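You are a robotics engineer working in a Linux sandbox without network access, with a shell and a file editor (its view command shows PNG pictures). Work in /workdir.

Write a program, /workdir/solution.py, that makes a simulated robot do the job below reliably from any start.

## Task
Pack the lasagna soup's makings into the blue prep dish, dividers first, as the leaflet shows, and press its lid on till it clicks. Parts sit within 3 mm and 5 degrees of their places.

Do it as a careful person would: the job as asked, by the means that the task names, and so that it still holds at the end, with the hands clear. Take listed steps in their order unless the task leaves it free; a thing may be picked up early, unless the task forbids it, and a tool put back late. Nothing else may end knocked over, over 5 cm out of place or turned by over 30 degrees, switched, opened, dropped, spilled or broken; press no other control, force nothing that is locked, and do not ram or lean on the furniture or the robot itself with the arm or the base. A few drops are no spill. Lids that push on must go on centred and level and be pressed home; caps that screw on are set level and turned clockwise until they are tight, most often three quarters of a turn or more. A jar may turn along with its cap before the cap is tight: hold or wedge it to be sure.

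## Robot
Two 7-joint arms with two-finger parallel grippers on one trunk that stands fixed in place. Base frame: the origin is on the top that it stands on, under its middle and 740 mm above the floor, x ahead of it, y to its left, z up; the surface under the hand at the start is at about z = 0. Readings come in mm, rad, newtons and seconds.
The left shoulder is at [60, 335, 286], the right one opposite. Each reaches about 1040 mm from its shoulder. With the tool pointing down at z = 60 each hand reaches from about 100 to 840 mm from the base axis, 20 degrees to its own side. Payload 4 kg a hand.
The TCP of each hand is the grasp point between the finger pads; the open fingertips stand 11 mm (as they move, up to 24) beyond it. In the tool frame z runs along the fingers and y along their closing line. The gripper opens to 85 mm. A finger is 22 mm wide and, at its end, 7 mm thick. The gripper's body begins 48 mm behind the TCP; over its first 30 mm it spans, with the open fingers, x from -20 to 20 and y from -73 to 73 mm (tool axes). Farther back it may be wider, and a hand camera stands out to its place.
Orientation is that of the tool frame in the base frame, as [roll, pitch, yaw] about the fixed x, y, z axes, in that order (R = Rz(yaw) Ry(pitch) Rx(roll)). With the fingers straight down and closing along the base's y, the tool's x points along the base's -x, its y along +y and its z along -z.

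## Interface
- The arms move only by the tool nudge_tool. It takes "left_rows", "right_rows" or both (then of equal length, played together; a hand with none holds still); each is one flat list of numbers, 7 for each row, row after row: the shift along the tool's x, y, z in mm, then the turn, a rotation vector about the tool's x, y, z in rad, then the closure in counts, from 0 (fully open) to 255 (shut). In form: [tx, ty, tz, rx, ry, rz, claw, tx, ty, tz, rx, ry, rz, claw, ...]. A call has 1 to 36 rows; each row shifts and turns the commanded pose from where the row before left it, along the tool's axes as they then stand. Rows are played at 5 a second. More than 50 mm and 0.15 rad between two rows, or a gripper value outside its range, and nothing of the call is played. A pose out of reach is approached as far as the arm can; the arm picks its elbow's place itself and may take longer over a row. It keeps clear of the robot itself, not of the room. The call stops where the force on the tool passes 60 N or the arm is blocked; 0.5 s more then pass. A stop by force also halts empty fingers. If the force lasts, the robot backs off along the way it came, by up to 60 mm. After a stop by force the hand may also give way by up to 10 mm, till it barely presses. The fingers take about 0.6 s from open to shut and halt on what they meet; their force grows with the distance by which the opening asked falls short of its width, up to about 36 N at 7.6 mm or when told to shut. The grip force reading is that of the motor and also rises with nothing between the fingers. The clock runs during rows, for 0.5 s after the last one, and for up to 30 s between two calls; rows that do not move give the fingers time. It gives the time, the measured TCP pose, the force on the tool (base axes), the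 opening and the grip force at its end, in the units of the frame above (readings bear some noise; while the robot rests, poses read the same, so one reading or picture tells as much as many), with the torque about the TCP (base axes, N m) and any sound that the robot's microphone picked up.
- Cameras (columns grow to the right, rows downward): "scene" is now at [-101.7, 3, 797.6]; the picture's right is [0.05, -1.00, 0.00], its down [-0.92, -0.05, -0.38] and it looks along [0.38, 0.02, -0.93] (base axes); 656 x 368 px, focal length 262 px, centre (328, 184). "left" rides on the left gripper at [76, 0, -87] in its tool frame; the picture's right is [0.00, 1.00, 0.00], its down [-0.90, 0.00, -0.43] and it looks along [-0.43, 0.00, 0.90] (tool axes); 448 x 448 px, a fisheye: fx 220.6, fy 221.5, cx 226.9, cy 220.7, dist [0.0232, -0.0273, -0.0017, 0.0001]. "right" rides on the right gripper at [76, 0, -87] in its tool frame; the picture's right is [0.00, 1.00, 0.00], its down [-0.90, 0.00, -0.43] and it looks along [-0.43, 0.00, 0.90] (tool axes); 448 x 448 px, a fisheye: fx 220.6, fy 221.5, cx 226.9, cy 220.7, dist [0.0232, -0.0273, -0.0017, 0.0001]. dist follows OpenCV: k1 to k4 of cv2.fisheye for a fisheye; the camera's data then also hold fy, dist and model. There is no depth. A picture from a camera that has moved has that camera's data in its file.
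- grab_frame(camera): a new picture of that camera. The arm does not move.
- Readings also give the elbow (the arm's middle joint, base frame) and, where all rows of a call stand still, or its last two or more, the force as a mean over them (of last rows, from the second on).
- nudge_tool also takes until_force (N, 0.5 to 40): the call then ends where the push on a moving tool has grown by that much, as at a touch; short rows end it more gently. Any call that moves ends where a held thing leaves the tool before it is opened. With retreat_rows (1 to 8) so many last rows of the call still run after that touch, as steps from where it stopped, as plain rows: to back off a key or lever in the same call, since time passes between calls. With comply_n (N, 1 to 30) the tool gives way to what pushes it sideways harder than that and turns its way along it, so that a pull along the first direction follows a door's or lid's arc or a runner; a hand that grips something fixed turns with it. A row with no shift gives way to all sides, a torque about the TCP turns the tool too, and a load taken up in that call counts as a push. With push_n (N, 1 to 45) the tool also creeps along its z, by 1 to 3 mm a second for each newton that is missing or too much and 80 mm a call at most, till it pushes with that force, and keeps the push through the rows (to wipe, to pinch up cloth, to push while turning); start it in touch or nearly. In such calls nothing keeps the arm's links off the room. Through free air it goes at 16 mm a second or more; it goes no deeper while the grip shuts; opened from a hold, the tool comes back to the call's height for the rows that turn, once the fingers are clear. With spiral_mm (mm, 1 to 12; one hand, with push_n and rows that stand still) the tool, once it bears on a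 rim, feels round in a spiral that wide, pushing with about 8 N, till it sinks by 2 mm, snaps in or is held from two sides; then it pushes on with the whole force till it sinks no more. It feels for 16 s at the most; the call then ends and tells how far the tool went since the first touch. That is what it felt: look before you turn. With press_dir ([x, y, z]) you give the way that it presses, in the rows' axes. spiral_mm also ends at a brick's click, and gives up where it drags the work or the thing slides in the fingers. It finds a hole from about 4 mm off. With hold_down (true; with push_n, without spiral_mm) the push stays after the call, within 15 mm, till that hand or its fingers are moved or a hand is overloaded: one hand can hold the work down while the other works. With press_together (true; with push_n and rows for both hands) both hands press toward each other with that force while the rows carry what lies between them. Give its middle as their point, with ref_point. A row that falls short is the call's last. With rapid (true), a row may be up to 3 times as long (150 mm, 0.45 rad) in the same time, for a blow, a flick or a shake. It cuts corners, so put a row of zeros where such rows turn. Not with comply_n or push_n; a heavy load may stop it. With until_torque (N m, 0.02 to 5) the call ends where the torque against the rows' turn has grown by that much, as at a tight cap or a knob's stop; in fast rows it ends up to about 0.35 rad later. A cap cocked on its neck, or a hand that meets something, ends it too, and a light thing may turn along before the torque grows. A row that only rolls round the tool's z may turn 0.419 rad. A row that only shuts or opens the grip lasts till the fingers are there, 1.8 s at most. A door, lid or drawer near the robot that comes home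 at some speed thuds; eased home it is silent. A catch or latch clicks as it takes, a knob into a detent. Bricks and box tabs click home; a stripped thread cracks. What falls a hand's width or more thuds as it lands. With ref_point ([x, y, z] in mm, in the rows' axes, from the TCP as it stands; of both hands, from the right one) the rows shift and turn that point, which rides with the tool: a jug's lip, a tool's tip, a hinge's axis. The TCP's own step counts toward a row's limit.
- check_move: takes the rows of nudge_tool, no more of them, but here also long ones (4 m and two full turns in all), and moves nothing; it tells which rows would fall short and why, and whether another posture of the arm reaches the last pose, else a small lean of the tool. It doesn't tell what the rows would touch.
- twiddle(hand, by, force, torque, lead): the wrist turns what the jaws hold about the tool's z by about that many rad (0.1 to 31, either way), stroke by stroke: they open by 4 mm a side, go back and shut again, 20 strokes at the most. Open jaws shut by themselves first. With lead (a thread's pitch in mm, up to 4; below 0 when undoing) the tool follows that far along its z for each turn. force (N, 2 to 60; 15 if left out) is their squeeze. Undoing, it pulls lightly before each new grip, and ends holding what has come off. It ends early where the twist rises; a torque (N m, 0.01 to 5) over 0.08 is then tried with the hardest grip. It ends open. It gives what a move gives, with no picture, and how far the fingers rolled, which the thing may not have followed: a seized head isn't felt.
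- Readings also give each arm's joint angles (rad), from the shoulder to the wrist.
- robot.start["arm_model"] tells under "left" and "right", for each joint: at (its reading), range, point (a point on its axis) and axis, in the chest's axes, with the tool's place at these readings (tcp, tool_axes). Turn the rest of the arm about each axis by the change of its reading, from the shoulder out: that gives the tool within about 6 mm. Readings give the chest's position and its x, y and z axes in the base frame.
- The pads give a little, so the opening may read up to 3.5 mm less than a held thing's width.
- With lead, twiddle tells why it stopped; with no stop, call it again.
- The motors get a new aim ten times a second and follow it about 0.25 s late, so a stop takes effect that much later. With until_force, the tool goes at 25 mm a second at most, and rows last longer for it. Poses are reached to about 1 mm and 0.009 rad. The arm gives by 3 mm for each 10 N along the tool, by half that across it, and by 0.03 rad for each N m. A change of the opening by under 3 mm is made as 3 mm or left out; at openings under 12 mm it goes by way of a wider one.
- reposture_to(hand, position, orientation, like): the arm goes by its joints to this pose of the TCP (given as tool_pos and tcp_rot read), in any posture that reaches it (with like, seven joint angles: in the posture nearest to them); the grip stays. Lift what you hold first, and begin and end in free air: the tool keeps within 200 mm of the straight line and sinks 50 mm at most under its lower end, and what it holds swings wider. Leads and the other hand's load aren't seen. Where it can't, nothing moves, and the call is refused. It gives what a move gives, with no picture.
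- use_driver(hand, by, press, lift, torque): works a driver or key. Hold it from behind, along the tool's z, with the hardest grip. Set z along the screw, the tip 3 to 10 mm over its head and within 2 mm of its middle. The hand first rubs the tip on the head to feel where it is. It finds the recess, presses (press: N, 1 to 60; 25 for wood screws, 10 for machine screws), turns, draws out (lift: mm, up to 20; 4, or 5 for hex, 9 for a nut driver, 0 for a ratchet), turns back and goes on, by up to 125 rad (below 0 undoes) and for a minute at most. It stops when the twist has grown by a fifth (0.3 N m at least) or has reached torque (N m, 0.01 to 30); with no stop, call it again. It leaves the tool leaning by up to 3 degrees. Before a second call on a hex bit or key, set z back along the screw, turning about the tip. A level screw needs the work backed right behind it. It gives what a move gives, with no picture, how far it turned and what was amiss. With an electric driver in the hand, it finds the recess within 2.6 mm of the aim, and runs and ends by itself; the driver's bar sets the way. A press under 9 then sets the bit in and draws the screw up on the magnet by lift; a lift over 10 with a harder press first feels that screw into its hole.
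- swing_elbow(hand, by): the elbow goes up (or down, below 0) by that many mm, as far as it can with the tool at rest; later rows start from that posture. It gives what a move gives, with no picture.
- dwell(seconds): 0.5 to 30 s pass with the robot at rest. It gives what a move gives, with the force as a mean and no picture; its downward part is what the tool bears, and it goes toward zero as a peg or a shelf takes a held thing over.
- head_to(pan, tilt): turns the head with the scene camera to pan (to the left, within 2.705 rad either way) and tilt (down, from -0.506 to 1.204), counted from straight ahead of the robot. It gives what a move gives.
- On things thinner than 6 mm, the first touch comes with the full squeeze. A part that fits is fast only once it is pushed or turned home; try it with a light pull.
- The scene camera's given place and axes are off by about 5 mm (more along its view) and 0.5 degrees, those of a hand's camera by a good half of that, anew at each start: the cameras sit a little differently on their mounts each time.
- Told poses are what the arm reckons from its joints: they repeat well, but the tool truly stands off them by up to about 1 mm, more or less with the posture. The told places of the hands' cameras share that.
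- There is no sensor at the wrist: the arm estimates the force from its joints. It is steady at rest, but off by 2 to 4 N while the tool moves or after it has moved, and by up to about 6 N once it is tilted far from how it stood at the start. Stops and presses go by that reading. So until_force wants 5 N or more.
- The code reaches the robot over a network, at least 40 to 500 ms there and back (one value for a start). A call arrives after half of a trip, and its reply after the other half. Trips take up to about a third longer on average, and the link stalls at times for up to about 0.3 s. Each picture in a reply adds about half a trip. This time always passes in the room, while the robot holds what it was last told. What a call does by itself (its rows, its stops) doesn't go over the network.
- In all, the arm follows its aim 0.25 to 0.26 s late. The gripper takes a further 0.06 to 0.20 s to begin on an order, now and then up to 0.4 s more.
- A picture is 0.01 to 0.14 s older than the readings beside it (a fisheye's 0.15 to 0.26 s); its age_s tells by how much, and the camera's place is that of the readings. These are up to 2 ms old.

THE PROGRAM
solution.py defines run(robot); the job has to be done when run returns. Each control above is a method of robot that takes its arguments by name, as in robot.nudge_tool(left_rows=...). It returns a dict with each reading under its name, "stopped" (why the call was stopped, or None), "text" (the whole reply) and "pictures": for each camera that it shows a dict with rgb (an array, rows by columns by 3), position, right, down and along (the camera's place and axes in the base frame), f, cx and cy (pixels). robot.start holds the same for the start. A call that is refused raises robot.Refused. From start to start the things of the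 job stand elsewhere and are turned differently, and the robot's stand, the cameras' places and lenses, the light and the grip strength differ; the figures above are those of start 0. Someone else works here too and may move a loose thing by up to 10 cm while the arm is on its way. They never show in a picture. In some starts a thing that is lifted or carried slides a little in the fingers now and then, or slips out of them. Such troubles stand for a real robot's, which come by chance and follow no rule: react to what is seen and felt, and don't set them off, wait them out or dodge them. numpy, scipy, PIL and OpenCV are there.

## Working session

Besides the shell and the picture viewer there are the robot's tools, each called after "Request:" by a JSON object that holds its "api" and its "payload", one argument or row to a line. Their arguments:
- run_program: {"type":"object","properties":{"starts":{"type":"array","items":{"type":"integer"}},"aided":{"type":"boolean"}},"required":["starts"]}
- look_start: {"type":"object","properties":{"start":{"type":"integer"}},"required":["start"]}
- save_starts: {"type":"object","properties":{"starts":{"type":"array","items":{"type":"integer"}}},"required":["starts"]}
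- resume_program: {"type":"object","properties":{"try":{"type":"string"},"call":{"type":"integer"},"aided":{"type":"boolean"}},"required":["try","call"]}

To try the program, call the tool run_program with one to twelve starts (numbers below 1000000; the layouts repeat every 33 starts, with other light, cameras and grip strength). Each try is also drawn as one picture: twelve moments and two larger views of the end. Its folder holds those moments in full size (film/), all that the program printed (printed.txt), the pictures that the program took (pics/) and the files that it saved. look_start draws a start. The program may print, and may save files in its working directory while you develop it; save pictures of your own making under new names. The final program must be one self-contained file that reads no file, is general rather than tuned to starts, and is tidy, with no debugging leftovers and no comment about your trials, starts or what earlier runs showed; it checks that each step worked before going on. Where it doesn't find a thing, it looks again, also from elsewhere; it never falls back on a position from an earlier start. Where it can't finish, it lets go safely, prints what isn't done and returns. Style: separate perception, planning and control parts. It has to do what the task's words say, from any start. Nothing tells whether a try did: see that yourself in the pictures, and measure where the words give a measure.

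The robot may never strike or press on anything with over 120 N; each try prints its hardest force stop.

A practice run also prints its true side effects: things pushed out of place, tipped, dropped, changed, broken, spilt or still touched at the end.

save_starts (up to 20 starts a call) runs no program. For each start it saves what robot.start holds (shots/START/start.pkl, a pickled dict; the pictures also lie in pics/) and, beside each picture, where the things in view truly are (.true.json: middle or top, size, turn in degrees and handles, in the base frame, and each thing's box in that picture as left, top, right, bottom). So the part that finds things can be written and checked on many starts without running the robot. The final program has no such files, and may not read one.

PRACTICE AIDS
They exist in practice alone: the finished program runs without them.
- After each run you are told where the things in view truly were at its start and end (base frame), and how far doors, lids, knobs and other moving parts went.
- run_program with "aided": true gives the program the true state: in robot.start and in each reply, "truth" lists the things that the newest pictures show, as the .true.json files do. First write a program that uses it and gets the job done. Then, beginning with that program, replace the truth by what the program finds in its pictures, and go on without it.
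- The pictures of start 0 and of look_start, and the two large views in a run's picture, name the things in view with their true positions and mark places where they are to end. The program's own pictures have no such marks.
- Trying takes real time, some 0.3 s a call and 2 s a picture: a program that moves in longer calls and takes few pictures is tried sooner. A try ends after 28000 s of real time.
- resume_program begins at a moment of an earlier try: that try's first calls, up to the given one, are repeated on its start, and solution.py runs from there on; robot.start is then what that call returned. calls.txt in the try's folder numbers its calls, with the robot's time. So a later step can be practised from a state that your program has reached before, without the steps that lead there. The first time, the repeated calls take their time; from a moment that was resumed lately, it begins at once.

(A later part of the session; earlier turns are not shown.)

```bash
cd /workdir; cat src/a_geometry.py src/b_things.py src/f_plan.py
```

```text
"""Pack the lasagna soup's makings into the blue prep dish and press its lid on.

Parts of this file: geometry, the things of the job, perception, planning, control, the job.
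Lengths are in mm and angles in rad. A pose is a 4 x 4 matrix, in the base frame unless told otherwise.
"""
import itertools
from contextlib import suppress
from dataclasses import dataclass, replace
from functools import cache, cached_property

import cv2
import numpy as np
from scipy import ndimage
from scipy.spatial import ConvexHull
from scipy.spatial.transform import Rotation

# ======================================================================================================
# Geometry
# ======================================================================================================

X, Y, Z = np.eye(3)


def unit(v):
    return v / np.maximum(np.linalg.norm(v, axis=-1, keepdims=True), 1e-12)


def wrap(angle, period=2 * np.pi):
    return (angle + period / 2) % period - period / 2


def rotation(rotvec):
    return cv2.Rodrigues(np.array(rotvec, float))[0]


def rotvec_of(matrix):
    return Rotation.from_matrix(matrix[:3, :3]).as_rotvec()


def pose_of(position=(0, 0, 0), rotvec=(0, 0, 0)):
    pose = np.eye(4)
    pose[:3, :3], pose[:3, 3] = rotation(rotvec), position
    return pose


def flat_pose(x, y, z=0.0, yaw=0.0):
    return pose_of((x, y, z), Z * yaw)


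def inverse(pose):
    out = np.eye(4)
    out[:3, :3] = pose[:3, :3].T
    out[:3, 3] = -out[:3, :3] @ pose[:3, 3]
    return out


def moved(pose, points):
    return np.asarray(points, float) @ pose[:3, :3].T + pose[:3, 3]


def shifted(pose, shift):
    out = pose.copy()
    out[:3, 3] += shift
    return out


def at_height(pose, z):
    return shifted(pose, Z * (z - pose[2, 3]))


def yaw_of(pose):
    return np.arctan2(-pose[0, 1], pose[1, 1])


def tilt_of(pose):
    return np.arccos(np.clip(pose[2, 2], -1, 1))


def apart(a, b):
    """Distance and angle between two poses."""
    return np.linalg.norm(a[:3, 3] - b[:3, 3]), np.linalg.norm(rotvec_of(a[:3, :3].T @ b[:3, :3]))


def box_points(xs, ys, zs):
    return np.array(list(itertools.product(xs, ys, zs)), float)


def ring_points(half_x, half_y, radius, z, per_corner=6):
    """A rounded rectangle, counter-clockwise from above; a circle where the radius is the half size."""
    out = []
    for k, (sx, sy) in enumerate(((1, 1), (-1, 1), (-1, -1), (1, -1))):
        for a in (k + (np.arange(per_corner) + 0.5) / per_corner) * np.pi / 2:
            reach = radius / np.cos(np.pi / 4 / per_corner)
            out.append((sx * (half_x - radius) + reach * np.cos(a), sy * (half_y - radius) + reach * np.sin(a), z))
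    return np.array(out)


def segment_gaps(a0, a1, b0, b1):
    """Shortest distances between segments a and b; the arguments broadcast."""
    da, db, w = a1 - a0, b1 - b0, a0 - b0
    aa, bb, ab = (da * da).sum(-1) + 1e-9, (db * db).sum(-1) + 1e-9, (da * db).sum(-1)
    aw, bw = (da * w).sum(-1), (db * w).sum(-1)
    s = np.clip((ab * bw - bb * aw) / np.maximum(aa * bb - ab * ab, 1e-6), 0, 1)
    t = np.clip((ab * s + bw) / bb, 0, 1)
    s = np.clip((ab * t - aw) / aa, 0, 1)
    return np.linalg.norm(w + s[..., None] * da - t[..., None] * db, axis=-1)


class Solid:
    """A convex body, given by points."""

    def __init__(self, points, planes=None):
        self.points = np.asarray(points, float)
        if planes is None:
            planes = np.unique(np.round(ConvexHull(self.points).equations, 5), axis=0)
        self.planes = planes

    def at(self, pose):
        return Solid(moved(pose, self.points), self.planes @ inverse(pose))

    def gaps(self, points):
        """How far points lie outside (never more than the true distance); below 0 inside."""
        return (points @ self.planes[:, :3].T + self.planes[:, 3]).max(-1)

    def hides(self, eye, points, margin):
        """Whether the body, grown by margin, lies between the eye and each point."""
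        start = self.planes[:, :3] @ eye + self.planes[:, 3] - margin
        slope = (points - eye) @ self.planes[:, :3].T
        with np.errstate(divide="ignore", invalid="ignore"):
            t = -start / slope
        enter = np.where(slope < 0, t, 0).max(-1)
        leave = np.where(slope >= 0, t, 1).min(-1)
        return np.maximum(enter, 0) < np.minimum(leave, 1)


class Backdrop:
    """A body that spoils the edges of whatever is seen in front of it, too."""

    def __init__(self, body):
        self.body = body

    def hides(self, eye, points, margin):
        return self.body.hides(eye, eye + 4 * (points - eye), margin)


class Rod:
    """A segment with a radius."""

    def __init__(self, a, b, radius):
        self.a, self.b, self.radius = np.asarray(a, float), np.asarray(b, float), radius

    def gaps(self, points):
        return segment_gaps(points, points, self.a, self.b) - self.radius

    def hides(self, eye, points, margin):
        return segment_gaps(eye, points, self.a, self.b) < self.radius + margin


# ======================================================================================================
# The things of the job
# ======================================================================================================

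FLOOR, DIVIDER_TOP, RIM = 6.0, 54.0, 58.0  # heights in the dish
PLATE = 5.0  # the height at which the sausages wait
CROSSING = 30.0  # where the dividers cross, along the dish from its middle
SLOT = 24.0  # from the holder's middle to each of its slots
SKIRT, LID_TOP, KNOB = 8.0, 11.0, 34.0  # the lid's inner depth, the height of its plate, its knob's width
SHEET_FOOT, SHEET_TOP = np.array([0, -96.5, 0]), np.array([0, 44.5, 265])  # the leaflet's slope
FULL_TURN, HALF_TURN, ROUND = 2 * np.pi, np.pi, 0.0


def block(length, width, height, x=0.0, y=0.0, z=0.0):
    return Solid(box_points((x - length / 2, x + length / 2), (y - width / 2, y + width / 2), (z, z + height)))


def frustum(foot_radius, top_radius, low, high):
    return Solid(np.vstack([ring_points(r, r, r, z, 4) for r, z in ((foot_radius, low), (top_radius, high))]))


@dataclass(eq=False)
class Thing:
    """A thing's frame lies under its middle, with x along it. The dish's x points to its small compartments."""
    name: str
    shape: str
    size: tuple
    period: float  # it looks the same after this turn
    place: np.ndarray = None  # its pose in the dish, as the leaflet shows it
    solids: list = None
    rest: float = 0.0  # the height of its underside where it waits
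    pose: np.ndarray = None  # where it was last seen
    sided: bool = False  # whether it is known which way round it stands
    packed: bool = False
    lost: bool = False  # it is somewhere near `pose`, any way up
    first_pose: np.ndarray = None
    attempts: int = 0  # to take it
    tried_grips: tuple = ()  # those with which it was to be taken while it lay awkwardly

    def __post_init__(self):
        self.solids = self.solids or [block(*self.size)]

    @property
    def is_divider(self):
        return self.shape in ("long", "short")

    @property
    def middle(self):
        return pose_of(Z * self.size[2] / 2)

    @property
    def corners(self):
        return np.vstack([solid.points for solid in self.solids])

    def bodies(self, pose=None):
        return [solid.at(self.pose if pose is None else pose) for solid in self.solids]

    def spun(self, pose, rotvec):
        return pose @ self.middle @ pose_of(rotvec=rotvec) @ inverse(self.middle)

    def righted(self, pose):
        """Of the poses that look like `pose`, the most upright one, with its y as level as can be."""
        axis, count = (Z, 360) if self.period == ROUND else (X, {"sausage": 360, "noodles": 2}.get(self.shape, 1))
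        alike = [self.spun(pose, axis * FULL_TURN * k / count) for k in range(count)]
        return max(alike, key=lambda p: p[2, 2] - abs(p[2, 1]))

    def nearest_alike(self, pose, to):
        """Of the poses that look like `pose`, the one that is turned most like `to`."""
        turn = yaw_of(inverse(pose) @ to)
        return pose @ flat_pose(0, 0, 0, turn - wrap(turn, self.period) if self.period else turn)


class Kit:
    """All things of the job; `parts` go into the dish in this order."""

    def __init__(self):
        walls = [block(220, 5, RIM, y=y) for y in (-77.5, 77.5)] + [block(5, 160, RIM, x=x) for x in (-107.5, 107.5)]
        stand = np.array([end + X * x for end in (SHEET_FOOT, SHEET_TOP, -SHEET_FOOT) for x in (-210, 210)])
        tub = [frustum(23, 27.5, 0, 42)]
        link = [Solid(np.vstack([ring_points(r, r, r, way * x, 3)[:, [2, 0, 1]] + 14 * Z
                                 for x, r in ((41, 13.7), (50, 10.5), (54.5, 4)) for way in (-1, 1)]))]
        self.dish = Thing("prep dish", "dish", (220, 160, RIM), FULL_TURN, solids=walls)
        self.leaflet = Thing("leaflet", "leaflet", (420, 193, 265), FULL_TURN, solids=[Solid(stand)])
        self.holder = Thing("divider holder", "holder", (100, 84, 20), FULL_TURN)
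        self.parts = [
            Thing("long divider", "long", (209, 4, 48), FULL_TURN, flat_pose(0, 0, FLOOR), rest=FLOOR),
            Thing("short divider", "short", (149, 4, 48), HALF_TURN, flat_pose(CROSSING, 0, FLOOR, np.pi / 2),
                  rest=FLOOR),
            Thing("first sausage", "sausage", (109, 29, 28), HALF_TURN, flat_pose(-38, 54, FLOOR), link, PLATE),
            Thing("second sausage", "sausage", (109, 29, 28), HALF_TURN, flat_pose(-38, 22, FLOOR), link, PLATE),
            Thing("noodle bundle", "noodles", (114, 50, 26), HALF_TURN, flat_pose(-38, -38, FLOOR)),
            Thing("onion tub", "onion", (55, 55, 42), ROUND, flat_pose(68, 38, FLOOR, -np.pi / 4), tub),
            Thing("spinach tub", "spinach", (55, 55, 42), ROUND, flat_pose(68, -38, FLOOR, np.pi / 4), tub)]
        self.lid = Thing("lid", "lid", (229, 169, 33), HALF_TURN, flat_pose(0, 0, RIM - SKIRT),
                         [block(229, 169, LID_TOP), frustum(KNOB / 2, KNOB / 2, LID_TOP, 33)])
        self.things = [self.leaflet, self.dish, self.holder, *self.parts, self.lid]

    def known(self, but=()):
        return [thing for thing in self.things if thing.pose is not None and not thing.lost and thing not in but]

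    def goal(self, part):
        return self.dish.pose @ part.place

    def filled_dish(self):
        return [self.dish, *(thing for thing in self.things if thing.packed)]

    def twins(self, thing):
        return [part for part in self.parts if part.shape == thing.shape and part is not thing and not part.packed]

    def in_dish(self, part):
        """Where a part's middle is in the dish's frame; None if it is not in or over the dish."""
        middle = (inverse(self.dish.pose) @ part.pose @ part.middle)[:3, 3]
        return middle if (np.abs(middle[:2]) < np.array(self.dish.size[:2]) / 2).all() else None

    def lies_well(self, part):
        """Whether a part stands upright, as it does when it waits or is packed."""
        return tilt_of(part.pose) < 1e-3 and part.pose[2, 3] < FLOOR + 1

    def in_own_compartment(self, part):
        """Whether a part lies well within the compartment, or a divider within the grooves, that it belongs in."""
        middle = self.in_dish(part)
        if middle is None or not self.lies_well(part):
            return False
        if part.is_divider:
            distance, angle = apart(part.nearest_alike(part.pose, self.goal(part)), self.goal(part))
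            return distance < 6 and angle < 0.05
        return ((middle[:2] - [CROSSING, 0]) * (part.place[:2, 3] - [CROSSING, 0]) > 0).all()

    def overlap(self, part, pose):
        """How deep a part in a pose would reach into the table or into a thing that is sure to be there."""
        corners = moved(pose, part.corners)
        points = np.vstack([corners, (corners[:, None] + corners).reshape(-1, 3) / 2])
        sure = [near for near in self.known([part]) if near.packed or near is self.leaflet or near.shape == part.shape]
        return -min([corners[:, 2].min(), *(body.gaps(points).min() for near in sure for body in near.bodies())])

    def rest_on(self, part, pose):
        """Note a part that was found lying anyhow. If it is about flat on a known level, it is taken to lie there."""
        part.pose, part.lost = pose, False
        x, y, z = (pose @ part.middle)[:3, 3]
        levels = [0.0] + [PLATE] * (part.shape == "sausage") + [FLOOR] * part.is_divider
        levels = levels if self.in_dish(part) is None else [FLOOR]
        most_tilt = 0.16 if part.period == ROUND or part.is_divider else 0.07
        for roll in (0, np.pi / 2, -np.pi / 2) if part.is_divider else [0]:
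            upright, half = part.spun(pose, X * roll), part.size[1 if roll else 2] / 2
            level = min(levels, key=lambda level: abs(level + half - z))
            if abs(level + half - z) < 4 and tilt_of(upright) < most_tilt:
                part.pose = part.spun(flat_pose(x, y, level + half - part.size[2] / 2, yaw_of(upright)), -X * roll)
                part.rest = level

    def note(self, thing, pose):
        """Note where a thing is seen. What is packed goes along with the dish."""
        if thing is self.dish and thing.pose is not None:
            pose = replace(thing, period=HALF_TURN).nearest_alike(pose, thing.pose)
            for part in self.things:
                if part.packed:
                    part.pose = pose @ inverse(thing.pose) @ part.pose
        if thing is self.holder:
            for divider, side in zip(self.parts, (SLOT, -SLOT)):
                divider.pose = pose @ flat_pose(0, side, divider.rest)
        thing.pose, thing.lost = pose, False
        thing.first_pose = pose if thing.first_pose is None else thing.first_pose

# ======================================================================================================
# Planning: grips, postures and routes
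# ======================================================================================================

CARRY = 135.0  # the TCP's height between things
PARKED = np.array([0.2, -0.2, 0.0, 0.65, 0.0, 1.3])  # the hand stands high over its own side
TWISTS = np.array([0.0, -0.35, 0.35, -0.8, 0.8, -1.2, 1.2])
SLOPE_DRIFT = 18.0  # per rad of slope, how far the underside of a thing moves on as it comes to lie flat
HANDOVER_OPENING = 44.0
PAD_GIVE = 1.0  # how far a dragged part stays behind the pads
PITCHES = (0.0, -0.15, 0.15, -0.3, 0.3, -0.45, 0.45, -0.6, 0.6)


@dataclass(frozen=True)
class Handling:
    """How a shape is taken: always across its y, from above."""
    width: float  # between the pads
    opening: float  # on the way down to it
    squeeze: float  # the opening asked while it is held
    tips: float  # the fingertips' height over its underside
    offsets: tuple = (0.0,)  # where along its x it may be taken
    lowest_tips: float = 0.0  # in the dish the fingertips must stay this high, for want of room beside it
    pitches: tuple = PITCHES  # how far the tool may lean along it
    slope: float = 0.0  # it is let go with one end lower by this angle
< truncated lines 345-462 >
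...owest_tips - tips, 0))


def ready_pose(part, target, grip):
    """The tool straight over `target`, with the part just clear of the dish's rim."""
    underside = moved(target @ inverse(grip), part.solids[0].points)[:, 2].min()
    return shifted(target, Z * (RIM + 7 - underside))


def threading(part, target, grip):
    """Tool poses that lead a divider into its grooves: a corner dips in and feels for its wall, the other follows."""
    goal, way = target @ inverse(grip), np.sign(grip[0, 3]) or 1.0
    hinge, tilt = pose_of((way * part.size[0] / 2, 0, 11)), way * 16 / part.size[0]
    steps = ((-2.5, RIM + 4, tilt), (-2.5, RIM - 11, tilt), (2.5, RIM - 11, tilt),
             (1.2, RIM - 15, 0), (0.8, FLOOR - 2, 0))
    return [goal @ pose_of((way * along, 0, height - FLOOR)) @ hinge @ pose_of(rotvec=Y * pitch) @ inverse(hinge) @ grip
            for along, height, pitch in steps]


def dragging(part, target, by_wall):
    """Where, in the target's frame, pads that press on a part have to go in turn to drag it to the target.

    They end a little too far, for they give. A sausage is kept sliding to and fro along itself, lest it roll.
    With `by_wall`, the part is first squared up against the wall that stands that far along y.
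    """
    here = (inverse(target) @ part.pose @ part.middle)[:2, 3]
    path = [here]
    for y in (by_wall, 0.0) if by_wall else [0.0]:
        count = int(np.ceil(abs(y - here[1]) / 2.5))
        if part.shape != "sausage":
            path += [np.array([0, y])] * bool(y)
        elif abs(y - here[1]) > 1.2:
            path += [np.array([6 * (-1) ** k, here[1] + (y - here[1]) * min((k + 0.5) / count, 1)])
                     for k in range(count + 1)]
        here = path[-1]
    return [*path, np.clip(-here, -PAD_GIVE, PAD_GIVE)]


def wall_beside(part, place):
    """How far along its y a part has to go from its place to bear on the nearest wall or divider."""
    sides = np.sign(place[1, 3]) * np.array([2 + part.size[1] / 2 - 1.5, 75 - part.size[1] / 2 + 1.5]) - place[1, 3]
    return min(sides, key=abs) * place[1, 1]


def load_balls(part, grip):
    """Balls in the tool frame along the edges of a held part."""
    length, width, height = part.size
    xs, ys = (np.linspace(-side / 2, side / 2, int(side // 40) + 2) for side in (length, width))
    points = moved(inverse(grip), box_points(xs, ys, (4, height - 4)))
    return np.column_stack([points, np.full(len(points), 4.0)])


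class Planner:
    """Finds postures and routes that keep clear of the robot, the table and all that is known to stand on it."""

    def __init__(self, arms, kit, posture_of):
        self.arms, self.kit, self.posture_of = arms, kit, posture_of

    def parked(self, hand):
        return np.append(PARKED, np.clip(self.posture_of(hand)[6], -2.6, 2.6))

    def clearance(self, hand, postures, balls, idle=None, ignore=()):
        """For each posture, the room left around the arm and `balls`; `idle` is the other arm's posture."""
        arm = self.arms[hand]
        tools, joints, _ = arm.forward(postures)
        spots = [(a + s * (b - a), r) for a, b, r in links(joints) for s in (0.25, 0.5, 0.75, 1.0)]
        centres = np.concatenate([np.stack([c for c, _ in spots], 1),
                                  balls[:, :3] @ tools[:, :3, :3].transpose(0, 2, 1) + tools[:, None, :3, 3]], 1)
        radii = np.concatenate([[r for _, r in spots], balls[:, 3]])
        room = centres[..., 2] + 4

        idle = self.posture_of(other(hand)) if idle is None else idle
        idle_tool, idle_joints, _ = self.arms[other(hand)].forward(idle)
        rods = [Rod(*link) for link in links(idle_joints[0])] + [Rod(idle_joints[0, 6], idle_tool[0, :3, 3], 100)]
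        for rod in (*rods, self.arms[other(hand)].pedestal, *TRUNK):
            room = np.minimum(room, rod.gaps(centres) - 6)
        room[:, 4:] = np.minimum(room[:, 4:], arm.pedestal.gaps(centres[:, 4:]) - 6)

        for thing in self.kit.known(ignore):
            near = np.linalg.norm(centres - thing.pose[:3, 3], axis=-1) < np.linalg.norm(thing.size) + 130
            for body in thing.bodies():
                room[near] = np.minimum(room[near], body.gaps(centres[near]) - (12 if thing is self.kit.leaflet else 0))
        if self.kit.leaflet.pose is not None:  # a wall may stand right behind it
            room[:, 3:] = np.minimum(room[:, 3:], 115 - moved(inverse(self.kit.leaflet.pose), centres[:, 3:])[..., 1])
        return (room - radii).min(1)

    def postures_for(self, hand, highs, lows, balls, ignore=()):
        """Postures (poses by twists) at the high poses, from which the tool gets to the low ones, and their costs."""
        arm, count = self.arms[hand], len(lows)
        highs, lows = np.repeat(highs, len(TWISTS), 0), np.repeat(lows, len(TWISTS), 0)
        high, usable = arm.solve(highs, np.tile(TWISTS, count))
        costs = np.full(len(lows), np.inf)
        if usable.any():
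            low, arrived = arm.refine(high[usable], lows[usable])
            room, play = np.inf, np.inf
            for postures in (high[usable], (high[usable] + low) / 2, (high[usable] + 4 * low) / 5, low):
                room = np.minimum(room, self.clearance(hand, postures, balls, self.parked(other(hand)), ignore))
                play = np.minimum(play, np.minimum(arm.play(postures), postures[:, 3] - 0.2))
            cost = 0.6 * np.abs(low[:, 2]) + 8 * np.maximum(0.22 - play, 0) + 0.1 * np.maximum(20 - room, 0)
            costs[usable] = np.where(arrived & (room > -1) & (play > 0.05), cost, np.inf)
        return high.reshape(count, -1, 7), costs.reshape(count, -1)

    def effort(self, hand, postures):
        """The cost of bringing an arm to postures, and the other one out of its way."""
        return 0.15 * (np.abs(postures - self.posture_of(hand)).max(-1)
                       + np.abs(self.parked(other(hand)) - self.posture_of(other(hand))).max())

    def stands(self, highs, lows, costs, hands, balls, ignore):
        """(hand, index of the pose, posture) to bring a hand to one of the high poses, the best first."""
        options = []
        for hand in hands if len(lows) else ():
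            postures, cost = self.postures_for(hand, highs, lows, balls, ignore)
            cost = cost + self.effort(hand, postures) + np.reshape(costs, (-1, 1))
            options += [(cost[i, k] + 0.5 * rank, hand, i, postures[i, k]) for i in range(len(lows))
                        for rank, k in enumerate(np.argsort(cost[i])[:3]) if np.isfinite(cost[i, k])]
        return [option for _, *option in sorted(options, key=lambda option: option[0])]

    def plans(self, part):
        """Ways to take a part that lies well, with which it can be brought to its place; the best first."""
        handling, (grips, awkward) = HANDLING[part.shape], grips_for(part)
        opening = handling.opening if self.kit.in_dish(part) is None else handling.width + 8
        sources = [part.pose @ flat_pose(0, 0, 0, a) for a in np.arange(0, 6, part.period or np.pi / 6)]
        picks = np.array([source @ grip for grip in grips for source in sources])
        goals = [self.kit.dish.pose @ place for place in places_for(part)]
        puts = np.array([release_pose(part, goal, grip) for grip in grips for goal in goals])
        options = []
        for hand in HANDS:
            first, first_cost = self.postures_for(hand, overhead(picks), picks, hand_balls(opening), [part])
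            last, last_cost = self.postures_for(hand, overhead(puts), puts, hand_balls(handling.width + 4),
                                                [part, *self.kit.filled_dish()])
            first, last = (q.reshape(len(grips), -1, 7) for q in (first, last))
            costs = awkward[:, None, None] + last_cost.reshape(len(grips), 1, -1) \
                + (first_cost.reshape(len(grips), -1) + self.effort(hand, first))[:, :, None] \
                + 0.15 * np.abs(first[:, :, None] - last[:, None]).max(-1)
            for g, s in itertools.product(range(len(grips)), range(len(sources))):
                table = costs[g, s * len(TWISTS):(s + 1) * len(TWISTS)].min(1)
                posture = first[g, s * len(TWISTS) + table.argmin()]
                options.append((table.min(), Plan(hand, grips[g], sources[s], posture, opening)))
        return [plan for cost, plan in sorted(options, key=lambda option: option[0]) if np.isfinite(cost)]

    def free_spots(self, part, near):
        """Places on the table, among the things of the job, that have room for a part; the best first."""
        firsts = [thing for thing in self.kit.things if thing.first_pose is not None]
        among = ConvexHull([thing.first_pose[:2, 3] for thing in firsts]).equations
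        spots = box_points(np.arange(200, 620, 30), np.arange(-420, 421, 30), [5])
        bodies = [block(*thing.size).at(thing.pose) for thing in self.kit.known([part])] \
            + [block(190, 180, 12).at(thing.first_pose) for thing in firsts if thing.shape == "sausage"]
        room = np.min([body.gaps(spots) for body in bodies], 0)
        outside = np.maximum(spots[:, :2] @ among[:, :2].T + among[:, 2], 0).max(1)
        costs = 3 * np.maximum(max(part.size) / 2 + 45 - room, 0) + 0.3 * np.linalg.norm(spots[:, :2] - near, axis=1) \
            + 0.3 * np.abs(np.linalg.norm(spots, axis=1) - 430) + outside
        return spots[np.argsort(costs), :2]

    def resting_poses(self, part, grip, gap, near):
        """Poses in which to set a held part down on a free spot, as upright as the tool can lean."""
        attitude = pose_of(rotvec=unit(np.cross(Z, grip[:3, 2])) * max(lean_of(grip) - 0.85, 0)) @ inverse(part.middle)
        balls = hand_balls(gap)
        lowest = min(moved(attitude, part.corners)[:, 2].min(),
                     (moved(attitude @ grip, balls[:, :3])[:, 2] - balls[:, 3]).min())
        return np.array([flat_pose(*spot, -lowest, yaw) @ attitude
                         for spot in self.free_spots(part, near)[:12:3] for yaw in ALL_ROUND])

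    def roomier(self, part):
        """A flat pose to drag a part straight to, in which a hand gets to it; else one in the freest direction."""
        bodies = [body for thing in self.kit.known([part]) for body in thing.bodies()]
        skin = moved(part.pose, np.vstack([part.corners * [share, 1, 1] for share in np.linspace(0.1, 1, 10)]))
        yaw = yaw_of(self.kit.dish.pose if part.period == ROUND else part.pose)
        here = flat_pose(*(part.pose @ part.middle)[:2, 3], 0, yaw)
        spare = [0, 0, 0, 4 if self.kit.in_dish(part) is None else 0]

        def crowding(shift, margin=2.0):
            return sum(np.maximum(margin - body.gaps(skin + shift), 0).sum() for body in bodies)
        ways, most, freest = circle(1, 0, 16) @ here[:3, :3].T, 1.1 * crowding(0) + 3, here
        for distance in range(8, 170, 8):
            ways = [way for way in ways if crowding(distance * way) < most]
            ways.sort(key=lambda way: crowding(distance * way, 40))
            for clasp in CLASPS[part.shape] if ways else ():
                grips, costs = loose_grips(part, clasp)
                picks = part.pose @ grips[np.argsort(lean_of(part.pose @ grips) + 0.01 * costs)[:24]]
                picks = np.reshape([shifted(pick, distance * way) for way in ways for pick in picks], (-1, 4, 4))
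                for _, index, _ in self.stands(backed_off(picks, 110), picks, 0.0, HANDS, clasp.balls + spare, [part]):
                    return shifted(here, (distance + 4 * (part.attempts % 3)) * ways[index * len(ways) // len(picks)])
                freest = shifted(here, distance * ways[0] / 2)
        return freest

    def meetings(self, part, giver, held):
        """(the part's pose, the other hand's grip, both postures) to hand a divider over in the air, the best first."""
        taker, inwards = other(giver), -np.sign(self.arms[giver].shoulder[1])
        giving, taking = hand_balls(OPEN), hand_balls(HANDOVER_OPENING)
        spot = [*self.free_spots(part, (400, 0))[0], 210]
        poses = np.array([pose_of(spot, turn) @ inverse(part.middle)
                          for turn in Rotation.random(600, random_state=0).as_rotvec()])
        options = []
        for grip in grips_for(part)[0]:
            between = np.linalg.norm(moved(held, giving[:, :3])[:, None] - moved(grip, taking[:, :3]), axis=2)
            room = (between - giving[:, 3:] - taking[:, 3]).min()
            gives, takes = (poses @ held)[:, :3, 2], (poses @ grip)[:, :3, 2]
            from_own_sides = (gives[:, 1] * inwards > 0.3) & (takes[:, 1] * inwards < -0.3)
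            some = poses[(gives[:, 2] < 0.1) & (takes[:, 2] < 0.1) & from_own_sides]
            if room > 0 and lean_of(grip) < 0.01 and len(some):
                first, first_cost = self.postures_for(giver, backed_off(some @ held, 60), some @ held, giving, [part])
                last, last_cost = self.postures_for(taker, backed_off(some @ grip, 110), some @ grip, taking, [part])
                options += [(a.min() + b.min() - 0.1 * min(room, 25), pose, grip, p[a.argmin()], q[b.argmin()])
                            for pose, p, a, q, b in zip(some, first, first_cost, last, last_cost)]
        return [option for cost, *option in sorted(options, key=lambda option: option[0]) if np.isfinite(cost)]

    def routes(self, hand, goal, balls, ignore=()):
        """Yield lists of postures that lead the arm to `goal` with room to spare, the shortest first."""
        arm, start = self.arms[hand], self.posture_of(hand)
        needed = min(15.0, self.clearance(hand, np.array([start, goal]), balls, ignore=ignore).min() - 2)
        lifts = [np.array([0, -up, 0, fold, 0, up - fold, 0]) for up, fold in
                 ((0.12, 0), (0.25, 0), (0.3, 0.25), (0.45, 0), (0.5, 0.4), (0.7, 0.3), (0.35, -0.35), (0.6, -0.6))]
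        ways = [[], [np.append(start[:6], goal[6])], [np.append(goal[:6], start[6])]]
        for lift in lifts:
            ways += [[(start + goal) / 2 + lift], [start + lift], [goal + lift], [start + lift, goal + lift]]
        ways = [np.array([start, *way, goal]) for way in ways]
        for way in sorted(ways, key=lambda way: np.abs(np.diff(way, axis=0)).max(1).sum() + 0.3 * len(way)):
            path = np.vstack([np.linspace(a, b, int(np.abs(b - a).max() / 0.04) + 2) for a, b in zip(way, way[1:])])
            if arm.play(way[1:]).min() > 0.03 and self.clearance(hand, path, balls, ignore=ignore).min() >= needed:
                yield [stop for a, b in zip(way, way[1:]) for stop in self.legs(arm, a, b)]

    def legs(self, arm, start, end):
        """Split a joint move into legs on which the tool strays little from the straight line."""
        tcp = arm.forward(np.linspace(start, end, 12))[0][:, :3, 3]
        if segment_gaps(tcp, tcp, tcp[0], tcp[-1]).max() < 130 and tcp[:, 2].min() > min(tcp[0, 2], tcp[-1, 2]) - 30:
            return [end]
        return self.legs(arm, start, (start + end) / 2) + self.legs(arm, (start + end) / 2, end)
```

```bash
cd /workdir; sed -n 20,150p src/f_plan.py
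```

```text
    squeeze: float  # the opening asked while it is held
    tips: float  # the fingertips' height over its underside
    offsets: tuple = (0.0,)  # where along its x it may be taken
    lowest_tips: float = 0.0  # in the dish the fingertips must stay this high, for want of room beside it
    pitches: tuple = PITCHES  # how far the tool may lean along it
    slope: float = 0.0  # it is let go with one end lower by this angle


HANDLING = {
    "long": Handling(4, 30, 0, 26, (0, -25, 50, -50)),
    "short": Handling(4, 30, 0, 28, (30, -30, 42, -42)),
    "sausage": Handling(25, 39, 21, 17.3, lowest_tips=RIM + 1, pitches=(0.0,), slope=0.1),
    "noodles": Handling(50, 68, 44, 16, (0, -20, 20), lowest_tips=RIM - 4.5),
    "onion": Handling(54.5, 72, 50, 32),
    "spinach": Handling(54.5, 72, 50, 32),
    "lid": Handling(KNOB, 56, 0, LID_TOP + 3)}


@dataclass(frozen=True)
class Clasp:
    """A way to take a thing that lies anyhow: towards its middle, from the sides that rolls, spins and pitches give."""
    width: float
    opening: float
    squeeze: float
    depths: tuple  # how far the fingertips go beyond its middle
    offsets: tuple = (0.0,)
    rolls: tuple = (0.0,)
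    pitches: tuple = (0.0, -0.3, 0.3, -0.6, 0.6)
    spins: tuple = (0.0, np.pi)

    @property
    def balls(self):
        """The hand's balls, and a row of them between the pads, where nothing else may be."""
        across = np.arange(-self.opening / 2, self.opening / 2, 4)
        return np.vstack([hand_balls(self.opening), [(0, y, fingertip(self.opening) - 3, 1.5) for y in across]])


def divider_clasps(offsets):
    by_edges = [Clasp(48, opening, 43, (8, 4.5, 1.4), (40, -40, 15, -15, 60, -60), (-np.pi / 2, np.pi / 2), (0,))
                for opening in (64, 55)]
    return [Clasp(4, 30, 0, (-3,), offsets, (0, np.pi)), *by_edges]


ALL_ROUND = tuple(np.arange(8) * np.pi / 4)
ANY_PITCH = tuple(np.arange(-3, 3.1, 0.3))
TUB_CLASPS = [Clasp(53.5, opening, 47.5, (6, -6), pitches=ANY_PITCH, spins=ALL_ROUND) for opening in (72, 60)] \
    + [Clasp(42, opening, 36, (-6, -14), rolls=(np.pi / 2,), pitches=ANY_PITCH) for opening in (58, 47)]
CLASPS = {
    "long": divider_clasps((0, -25, 50, -50)),
    "short": divider_clasps((30, -30, 42, -42)),
    "sausage": [Clasp(28, opening, 23.5, (6, 2, -2), (0, -18, 18, -34, 34), (0, -0.35, 0.35, -0.7, 0.7))
                for opening in (46, 35)],
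    "noodles": [clasp for more in (18, 6) for clasp in (
        Clasp(50, 50 + more, 44, (2, -6), (0, -22, 22, -42, 42)),
        Clasp(26, 26 + more, 20, (-6, -14), (0, -22, 22, -42, 42), (-np.pi / 2, np.pi / 2)))],
    "onion": TUB_CLASPS,
    "spinach": TUB_CLASPS,
    "lid": [Clasp(KNOB, 56, 0, (0,), pitches=(0, -0.25, 0.25), spins=ALL_ROUND)]}


@dataclass
class Plan:
    """One way to take a part for the dish."""
    hand: str
    grip: np.ndarray  # the tool's pose in the part's frame
    source: np.ndarray  # the part's pose, turned as the grip needs it
    posture: np.ndarray  # the arm's, over it at carrying height
    opening: float


def lean_of(tool):
    """The angle between the tool's z and straight down."""
    return np.arccos(np.clip(-tool[..., 2, 2], -1, 1))


def overhead(tools):
    """Tool poses raised to carrying height."""
    return np.array([at_height(tool, max(tool[2, 3], CARRY)) for tool in tools])


def backed_off(tools, by):
    return np.asarray(tools) @ pose_of(-Z * by)


def places_for(part):
    """A part's pose in the dish, in each of the ways round that serve."""
    return [part.place @ flat_pose(0, 0, 0, turn) for turn in np.arange(0, 6, part.period or HALF_TURN)]


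def grips_for(part):
    """Tool poses in the part's frame, and how awkward each is."""
    handling, grips, costs = HANDLING[part.shape], [], []
    flips = (0.0, np.pi) if part.period == FULL_TURN else (0.0,)
    for offset, pitch, flip in itertools.product(handling.offsets, handling.pitches, flips):
        tips = handling.tips + (11 * abs(np.sin(pitch)) if part.shape == "lid" else 0)
        grips.append(tool_pose((offset, 0, tips), flip, pitch) @ pose_of(-Z * fingertip(handling.width)))
        costs.append(abs(offset) / 60 + 6 * abs(pitch) + (0.4 if pitch else 0))
    return np.array(grips), np.array(costs)


def loose_grips(part, clasp):
    """Tool poses in the frame of a part that lies anyhow, which come from above, and how awkward each is."""
    grips, costs, lowest = [], [], moved(part.pose, part.corners)[:, 2].min()
    tips = box_points((-11, 11), np.array([-1, 1]) * (clasp.width / 2 + 7), [fingertip(clasp.width)])
    choices = itertools.product(clasp.depths, clasp.offsets, clasp.rolls, clasp.pitches, clasp.spins)
    for depth, offset, roll, pitch, spin in choices:
        towards = part.middle @ pose_of(rotvec=X * roll) @ tool_pose((offset, 0, 0), spin, pitch)
        grip = towards @ pose_of(Z * (depth - tips[0, 2]))
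        if lean_of(part.pose @ grip) < 1.05 and moved(part.pose @ grip, tips)[:, 2].min() > lowest:
            grips.append(grip)
            costs.append(2 * lean_of(part.pose @ grip) + 2.5 * max(lean_of(grip) - 0.6, 0)
                         + clasp.depths.index(depth) + 0.3 * clasp.offsets.index(offset)
                         + sum(np.allclose(grip, tried) for tried in part.tried_grips))
    return np.array(grips).reshape(-1, 4, 4), np.array(costs)


def release_pose(part, goal, grip):
    """Where the tool lets a part go: with the part on its place, or as near over it as the fingers get."""
    handling = HANDLING[part.shape]
    tool = goal @ pose_of(-X * SLOPE_DRIFT * handling.slope, -Y * handling.slope) @ grip
    lean = abs(tool[2, 0])
    lowest_tips = DIVIDER_TOP - 4 if part.period == ROUND and lean > 0.1 else handling.lowest_tips
    tips = (tool @ [0, 0, fingertip(handling.width), 1])[2] - 11 * lean
    return shifted(tool, Z * max(lowest_tips - tips, 0))


def ready_pose(part, target, grip):
    """The tool straight over `target`, with the part just clear of the dish's rim."""
    underside = moved(target @ inverse(grip), part.solids[0].points)[:, 2].min()
    return shifted(target, Z * (RIM + 7 - underside))
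```

```bash
cd /workdir; sed -n 1,270p src/h_job.py
```

```text
# ======================================================================================================
# The job
# ======================================================================================================

TRIES = 10
LOOKOUTS = [(330, 230), (330, -230), (150, 400), (150, 60), (200, -400), (520, 400), (520, -400), (560, 0), (720, 100)]
WELL_PLACED, PLACED, WELL_TURNED = 2.2, 2.8, np.radians(3.5)  # as measured, with a margin for the measure's error
IN_GROOVES = 4.5  # a divider that seems this near to its place is held there by its grooves


def good_enough(part, miss, allowed):
    return miss is not None and miss[0] < (IN_GROOVES if part.is_divider else allowed) and miss[1] < WELL_TURNED


@dataclass
class Load:
    """A part in a hand."""
    part: Thing
    hand: str
    grip: np.ndarray  # the tool's pose in the part's frame
    fingers: Handling | Clasp
    source: np.ndarray = None  # where it may be put back
    place: np.ndarray = None  # its pose in the dish, the way round that suits the arm


class Job:
    def __init__(self, robot):
        self.kit, self.body = Kit(), Body(robot)
        self.planner = Planner(self.body.arms, self.kit, self.body.posture)
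        self.eyes = Eyes(self.body, self.kit, robot.start["pictures"])
        self.load = None

    def do(self):
        self.survey()
        self.insist(self.inspect_dish, self.kit.dish)
        for part in self.kit.parts:
            self.insist(self.pack, part)
        self.insist(self.close, self.kit.lid)

    def insist(self, step, thing):
        """Repeat a step till it works."""
        for _ in range(TRIES):
            try:
                return step(thing)
            except Setback as setback:
                print(f"{thing.name}: {setback}")
                self.let_go()
        raise Unfinished(f"too many setbacks with the {thing.name}")

    # ---- Getting about

    def travel(self, hand, posture):
        """Bring an arm to a posture by the first route that the robot accepts; False where there is none."""
        balls, carried = hand_balls(min(self.body.gap(hand), OPEN)), []
        if self.load and self.load.hand == hand:
            balls, carried = np.vstack([balls, load_balls(self.load.part, self.load.grip)]), [self.load.part]
        for refusals in range(4):
            if np.abs(posture - self.body.posture(hand)).max() < 0.01:
                return True
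            route = next(itertools.islice(self.planner.routes(hand, posture, balls, carried), refusals, None), None)
            if route is None:
                break
            if all(self.body.swing(hand, stop) for stop in route):
                return True
        return False

    def park(self, hand):
        parked = self.planner.parked(hand)
        if np.abs(parked - self.body.posture(hand))[[1, 3, 5]].max() > 0.1:
            self.body.rise(hand, CARRY)
            self.travel(hand, parked)

    def bring(self, hand, posture):
        """Bring an arm to a posture, with the other one out of its way."""
        self.body.rise(hand, CARRY)
        self.park(other(hand))
        return self.travel(hand, posture)

    def stand(self, highs, lows, balls, costs=0.0, hands=HANDS, ignore=()):
        """Bring a hand to one of the high poses, from which it can go on to the low one; gives hand and index."""
        for hand, index, posture in self.planner.stands(highs, lows, costs, hands, balls, ignore)[:6]:
            if self.bring(hand, posture):
                return hand, index
        raise Setback("no hand gets there")

    def hover(self, poses, costs=0.0):
        """Bring the load over one of the poses of the tool; gives its index."""
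        load = self.load
        return self.stand(overhead(poses), np.array(poses), hand_balls(load.fingers.width + 4), costs,
                          [load.hand], [load.part, *self.kit.filled_dish()])[1]

    # ---- Looking

    def survey(self):
        for hand in (*HANDS, HANDS[0]):
            self.park(hand)
        self.body.turn_head(0.0, 1.05)
        views = [self.eyes.look("scene"), *self.eyes.first_views]
        self.eyes.search([thing for thing in self.kit.things if not thing.is_divider], views)
        if self.kit.leaflet.pose is None:
            self.eyes.search([self.kit.leaflet], [self.examine(flat_pose(330, 0), 400)])

    def examine(self, spot, height, turns=12):
        """A view of a spot from above, by whichever hand gets there most easily, in one of so many even turns."""
        leans = [(yaw_of(spot) + FULL_TURN * k / turns, lean) for k in range(turns) for lean in (0.0, -0.3, 0.3, -0.6)]
        poses = np.array([tool_pose([*spot[:2, 3], 0], *lean) @ pose_of((-45, 0, -height)) for lean in leans])
        hand, _ = self.stand(poses, poses, hand_balls(OPEN), [4 * abs(lean) for _, lean in leans])
        self.body.grip(hand, OPEN)
        self.body.settle()
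        return self.eyes.look(hand)

    def views_of(self, spots, height):
        """Yield views of those of the spots that a hand gets to."""
        for spot in spots:
            with suppress(Setback):
                yield self.examine(spot, height)

    def overviews(self, last):
        """Yield views of the whole table, beginning where a thing was last."""
        spots = [flat_pose(*spot) for spot in LOOKOUTS]
        if last is not None:
            spots.sort(key=lambda spot: apart(spot, last)[0])
            yield from self.views_of([last], 260)
        for hand in HANDS:
            self.park(hand)
        yield self.eyes.look("scene")
        yield from self.views_of(spots, 330)

    def find(self, part):
        """Look for a part, any way up: around where it was, then all over the table. Doubtful sightings count last."""
        last, tried, sightings = part.pose, [], []
        for view in self.overviews(last):
            spots = self.eyes.suspects(part, view)[:3]
            if last is not None:
                spots = sorted([*spots, at_height(last, 0)], key=lambda spot: apart(spot, at_height(last, 0))[0] or 110)
            for spot in spots:
                if all(apart(spot, done)[0] > 40 for done in tried):
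                    tried.append(spot)
                    sightings += filter(None, [self.locate(part, spot)])
                merit, pose = max(sightings, key=lambda sighting: sighting[0], default=(0.0, None))
                if merit > max(0.75 - 0.05 * len(tried), GLIMPSED):
                    return self.kit.rest_on(part, pose)
        if not sightings:
            raise Unfinished(f"the {part.name} is nowhere to be seen")
        self.kit.rest_on(part, max(sightings, key=lambda sighting: sighting[0])[1])

    def locate(self, part, spot):
        """Look at a spot from three sides; gives (merit, pose) if the part lies there."""
        views = list(self.views_of([shifted(spot, offset) for offset in circle(60, 0, 3)], 180))
        if views and apart(spot, self.kit.dish.pose)[0] < 130:
            self.eyes.follow(self.kit.dish, min(views, key=lambda view: apart(view.pose, self.kit.dish.pose)[0]))
        return self.eyes.locate(part, views, spot) if len(views) > 1 else None

    def inspect_dish(self, dish):
        """Measure the dish and learn which way round it stands; gives the view of it."""
        overviews = self.overviews(dish.pose)
        for _ in range(6):
            before = dish.pose
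            view = None if before is None else self.examine(before, 160, 4)
            if view is None or not self.eyes.follow(dish, view):
                if not any(self.eyes.search([dish], [view]) for view in overviews):
                    raise Unfinished("the dish is nowhere to be seen")
            elif apart(dish.pose, before)[0] < 40 and self.eyes.orient(dish, view):
                return view
        raise Setback("it cannot be made out")

    # ---- Taking

    def fetch(self, part):
        """Get a part into a hand, held as it is to go into the dish."""
        for _ in range(6):
            part.attempts += 1
            if part.pose is None or part.lost:
                self.find(part)
            with suppress(Moved):
                plan = self.approach(part) if self.kit.lies_well(part) and part.attempts % 5 else None
                if plan:
                    return self.take(part, plan, self.confirm(part, plan.hand, plan.source))
                self.rescue(part)
                if part.is_divider:
                    return self.hand_over()
                self.set_down()
        raise Setback("it does not stay where it was seen")

    def confirm(self, part, hand, expected):
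        """The pose of a part that lies well, as the hand over it sees it; it has to be about the expected one."""
        self.body.settle()
        view = self.eyes.look(hand)
        part.lost = not (self.eyes.follow(part, view) and self.eyes.orient(part, view))
        pose = part.nearest_alike(part.pose, expected)
        distance, angle = apart(pose, expected)
        if part.lost or distance > 20 or angle > 0.2:
            raise Moved("it is not where it was seen")
        return pose

    def approach(self, part):
        """Bring a hand over a part, by the best plan that the robot can follow; None where there is none."""
        for plan in self.planner.plans(part)[:10]:
            if self.bring(plan.hand, plan.posture):
                self.body.grip(plan.hand, plan.opening)
                if self.body.can_reach(plan.hand, plan.source @ plan.grip):
                    return plan
        return None

    def take(self, part, plan, source):
        """Go down to a part, make sure that it is between the fingers, grip and lift it."""
        body, hand, target = self.body, plan.hand, source @ plan.grip
        body.line(hand, at_height(target, body.aim[hand][2, 3]))
        seen = self.eyes.measure(part, self.eyes.look(hand), source) if body.feel(hand, target) else None
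        if seen is None or apart(seen, source)[0] > 5:
            body.rise(hand, CARRY)
            raise Moved("it is not between the fingers")
        part.pose = source = at_height(seen, source[2, 3])
        if apart(source @ plan.grip, body.tool(hand))[0] > 1:
            body.line(hand, source @ plan.grip)
        self.lift(Load(part, hand, plan.grip, HANDLING[part.shape], source if self.kit.in_dish(part) is None else None))

    def lift(self, load, height=CARRY):
        self.body.grip(load.hand, load.fingers.squeeze)
        self.load = load
        self.check_grip()
        self.body.rise(load.hand, height)
        self.check_grip()

    def holds(self):
        """Whether the load is still in the fingers. If not, it is noted as lost under the hand."""
        load, gap = self.load, self.body.gap(self.load.hand)
        if max(load.fingers.squeeze + 1.5, load.fingers.width - 5) < gap < load.fingers.width + 4:
            return True
        self.load, load.part.lost = None, True
        load.part.pose = flat_pose(*(self.body.tool(load.hand) @ inverse(load.grip))[:2, 3])
        self.body.grip(load.hand, min(gap + 6, OPEN))
        return False

    def check_grip(self):
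        if not self.holds():
            raise Setback("it is not in the fingers")

    def release(self):
        body, load, self.load = self.body, self.load, None
        load.part.pose = body.tool(load.hand) @ inverse(load.grip)
        body.grip(load.hand, body.gap(load.hand) + (12 if load.part.is_divider else 4))
        body.rise(load.hand, CARRY)

    # ---- Things that lie awkwardly

    def rescue(self, part):
        """Take a part in whichever way a hand gets to it. Where none does, drag it clear for the next try."""
        body = self.body
        for clasp in CLASPS[part.shape]:
            grips, costs = loose_grips(part, clasp)
            picks = part.pose @ grips
            try:
                hand, index = self.stand(backed_off(picks, 110), picks, clasp.balls, costs, ignore=[part])
            except Setback:
                continue
            body.grip(hand, clasp.opening)
            if self.kit.lies_well(part):
                picks = self.confirm(part, hand, part.pose) @ grips
            part.tried_grips += (grips[index],)
            body.line(hand, backed_off(picks[index], 70))
            body.feel(hand, picks[index])
            if apart(body.tool(hand), picks[index])[0] > 3:
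                body.line(hand, backed_off(picks[index], 110))
                break
            return self.lift(Load(part, hand, grips[index], clasp), CARRY + 40)
        part.lost = True
        self.drag(part, self.planner.roomier(part))
        raise Setback("there was no room for the fingers")
```

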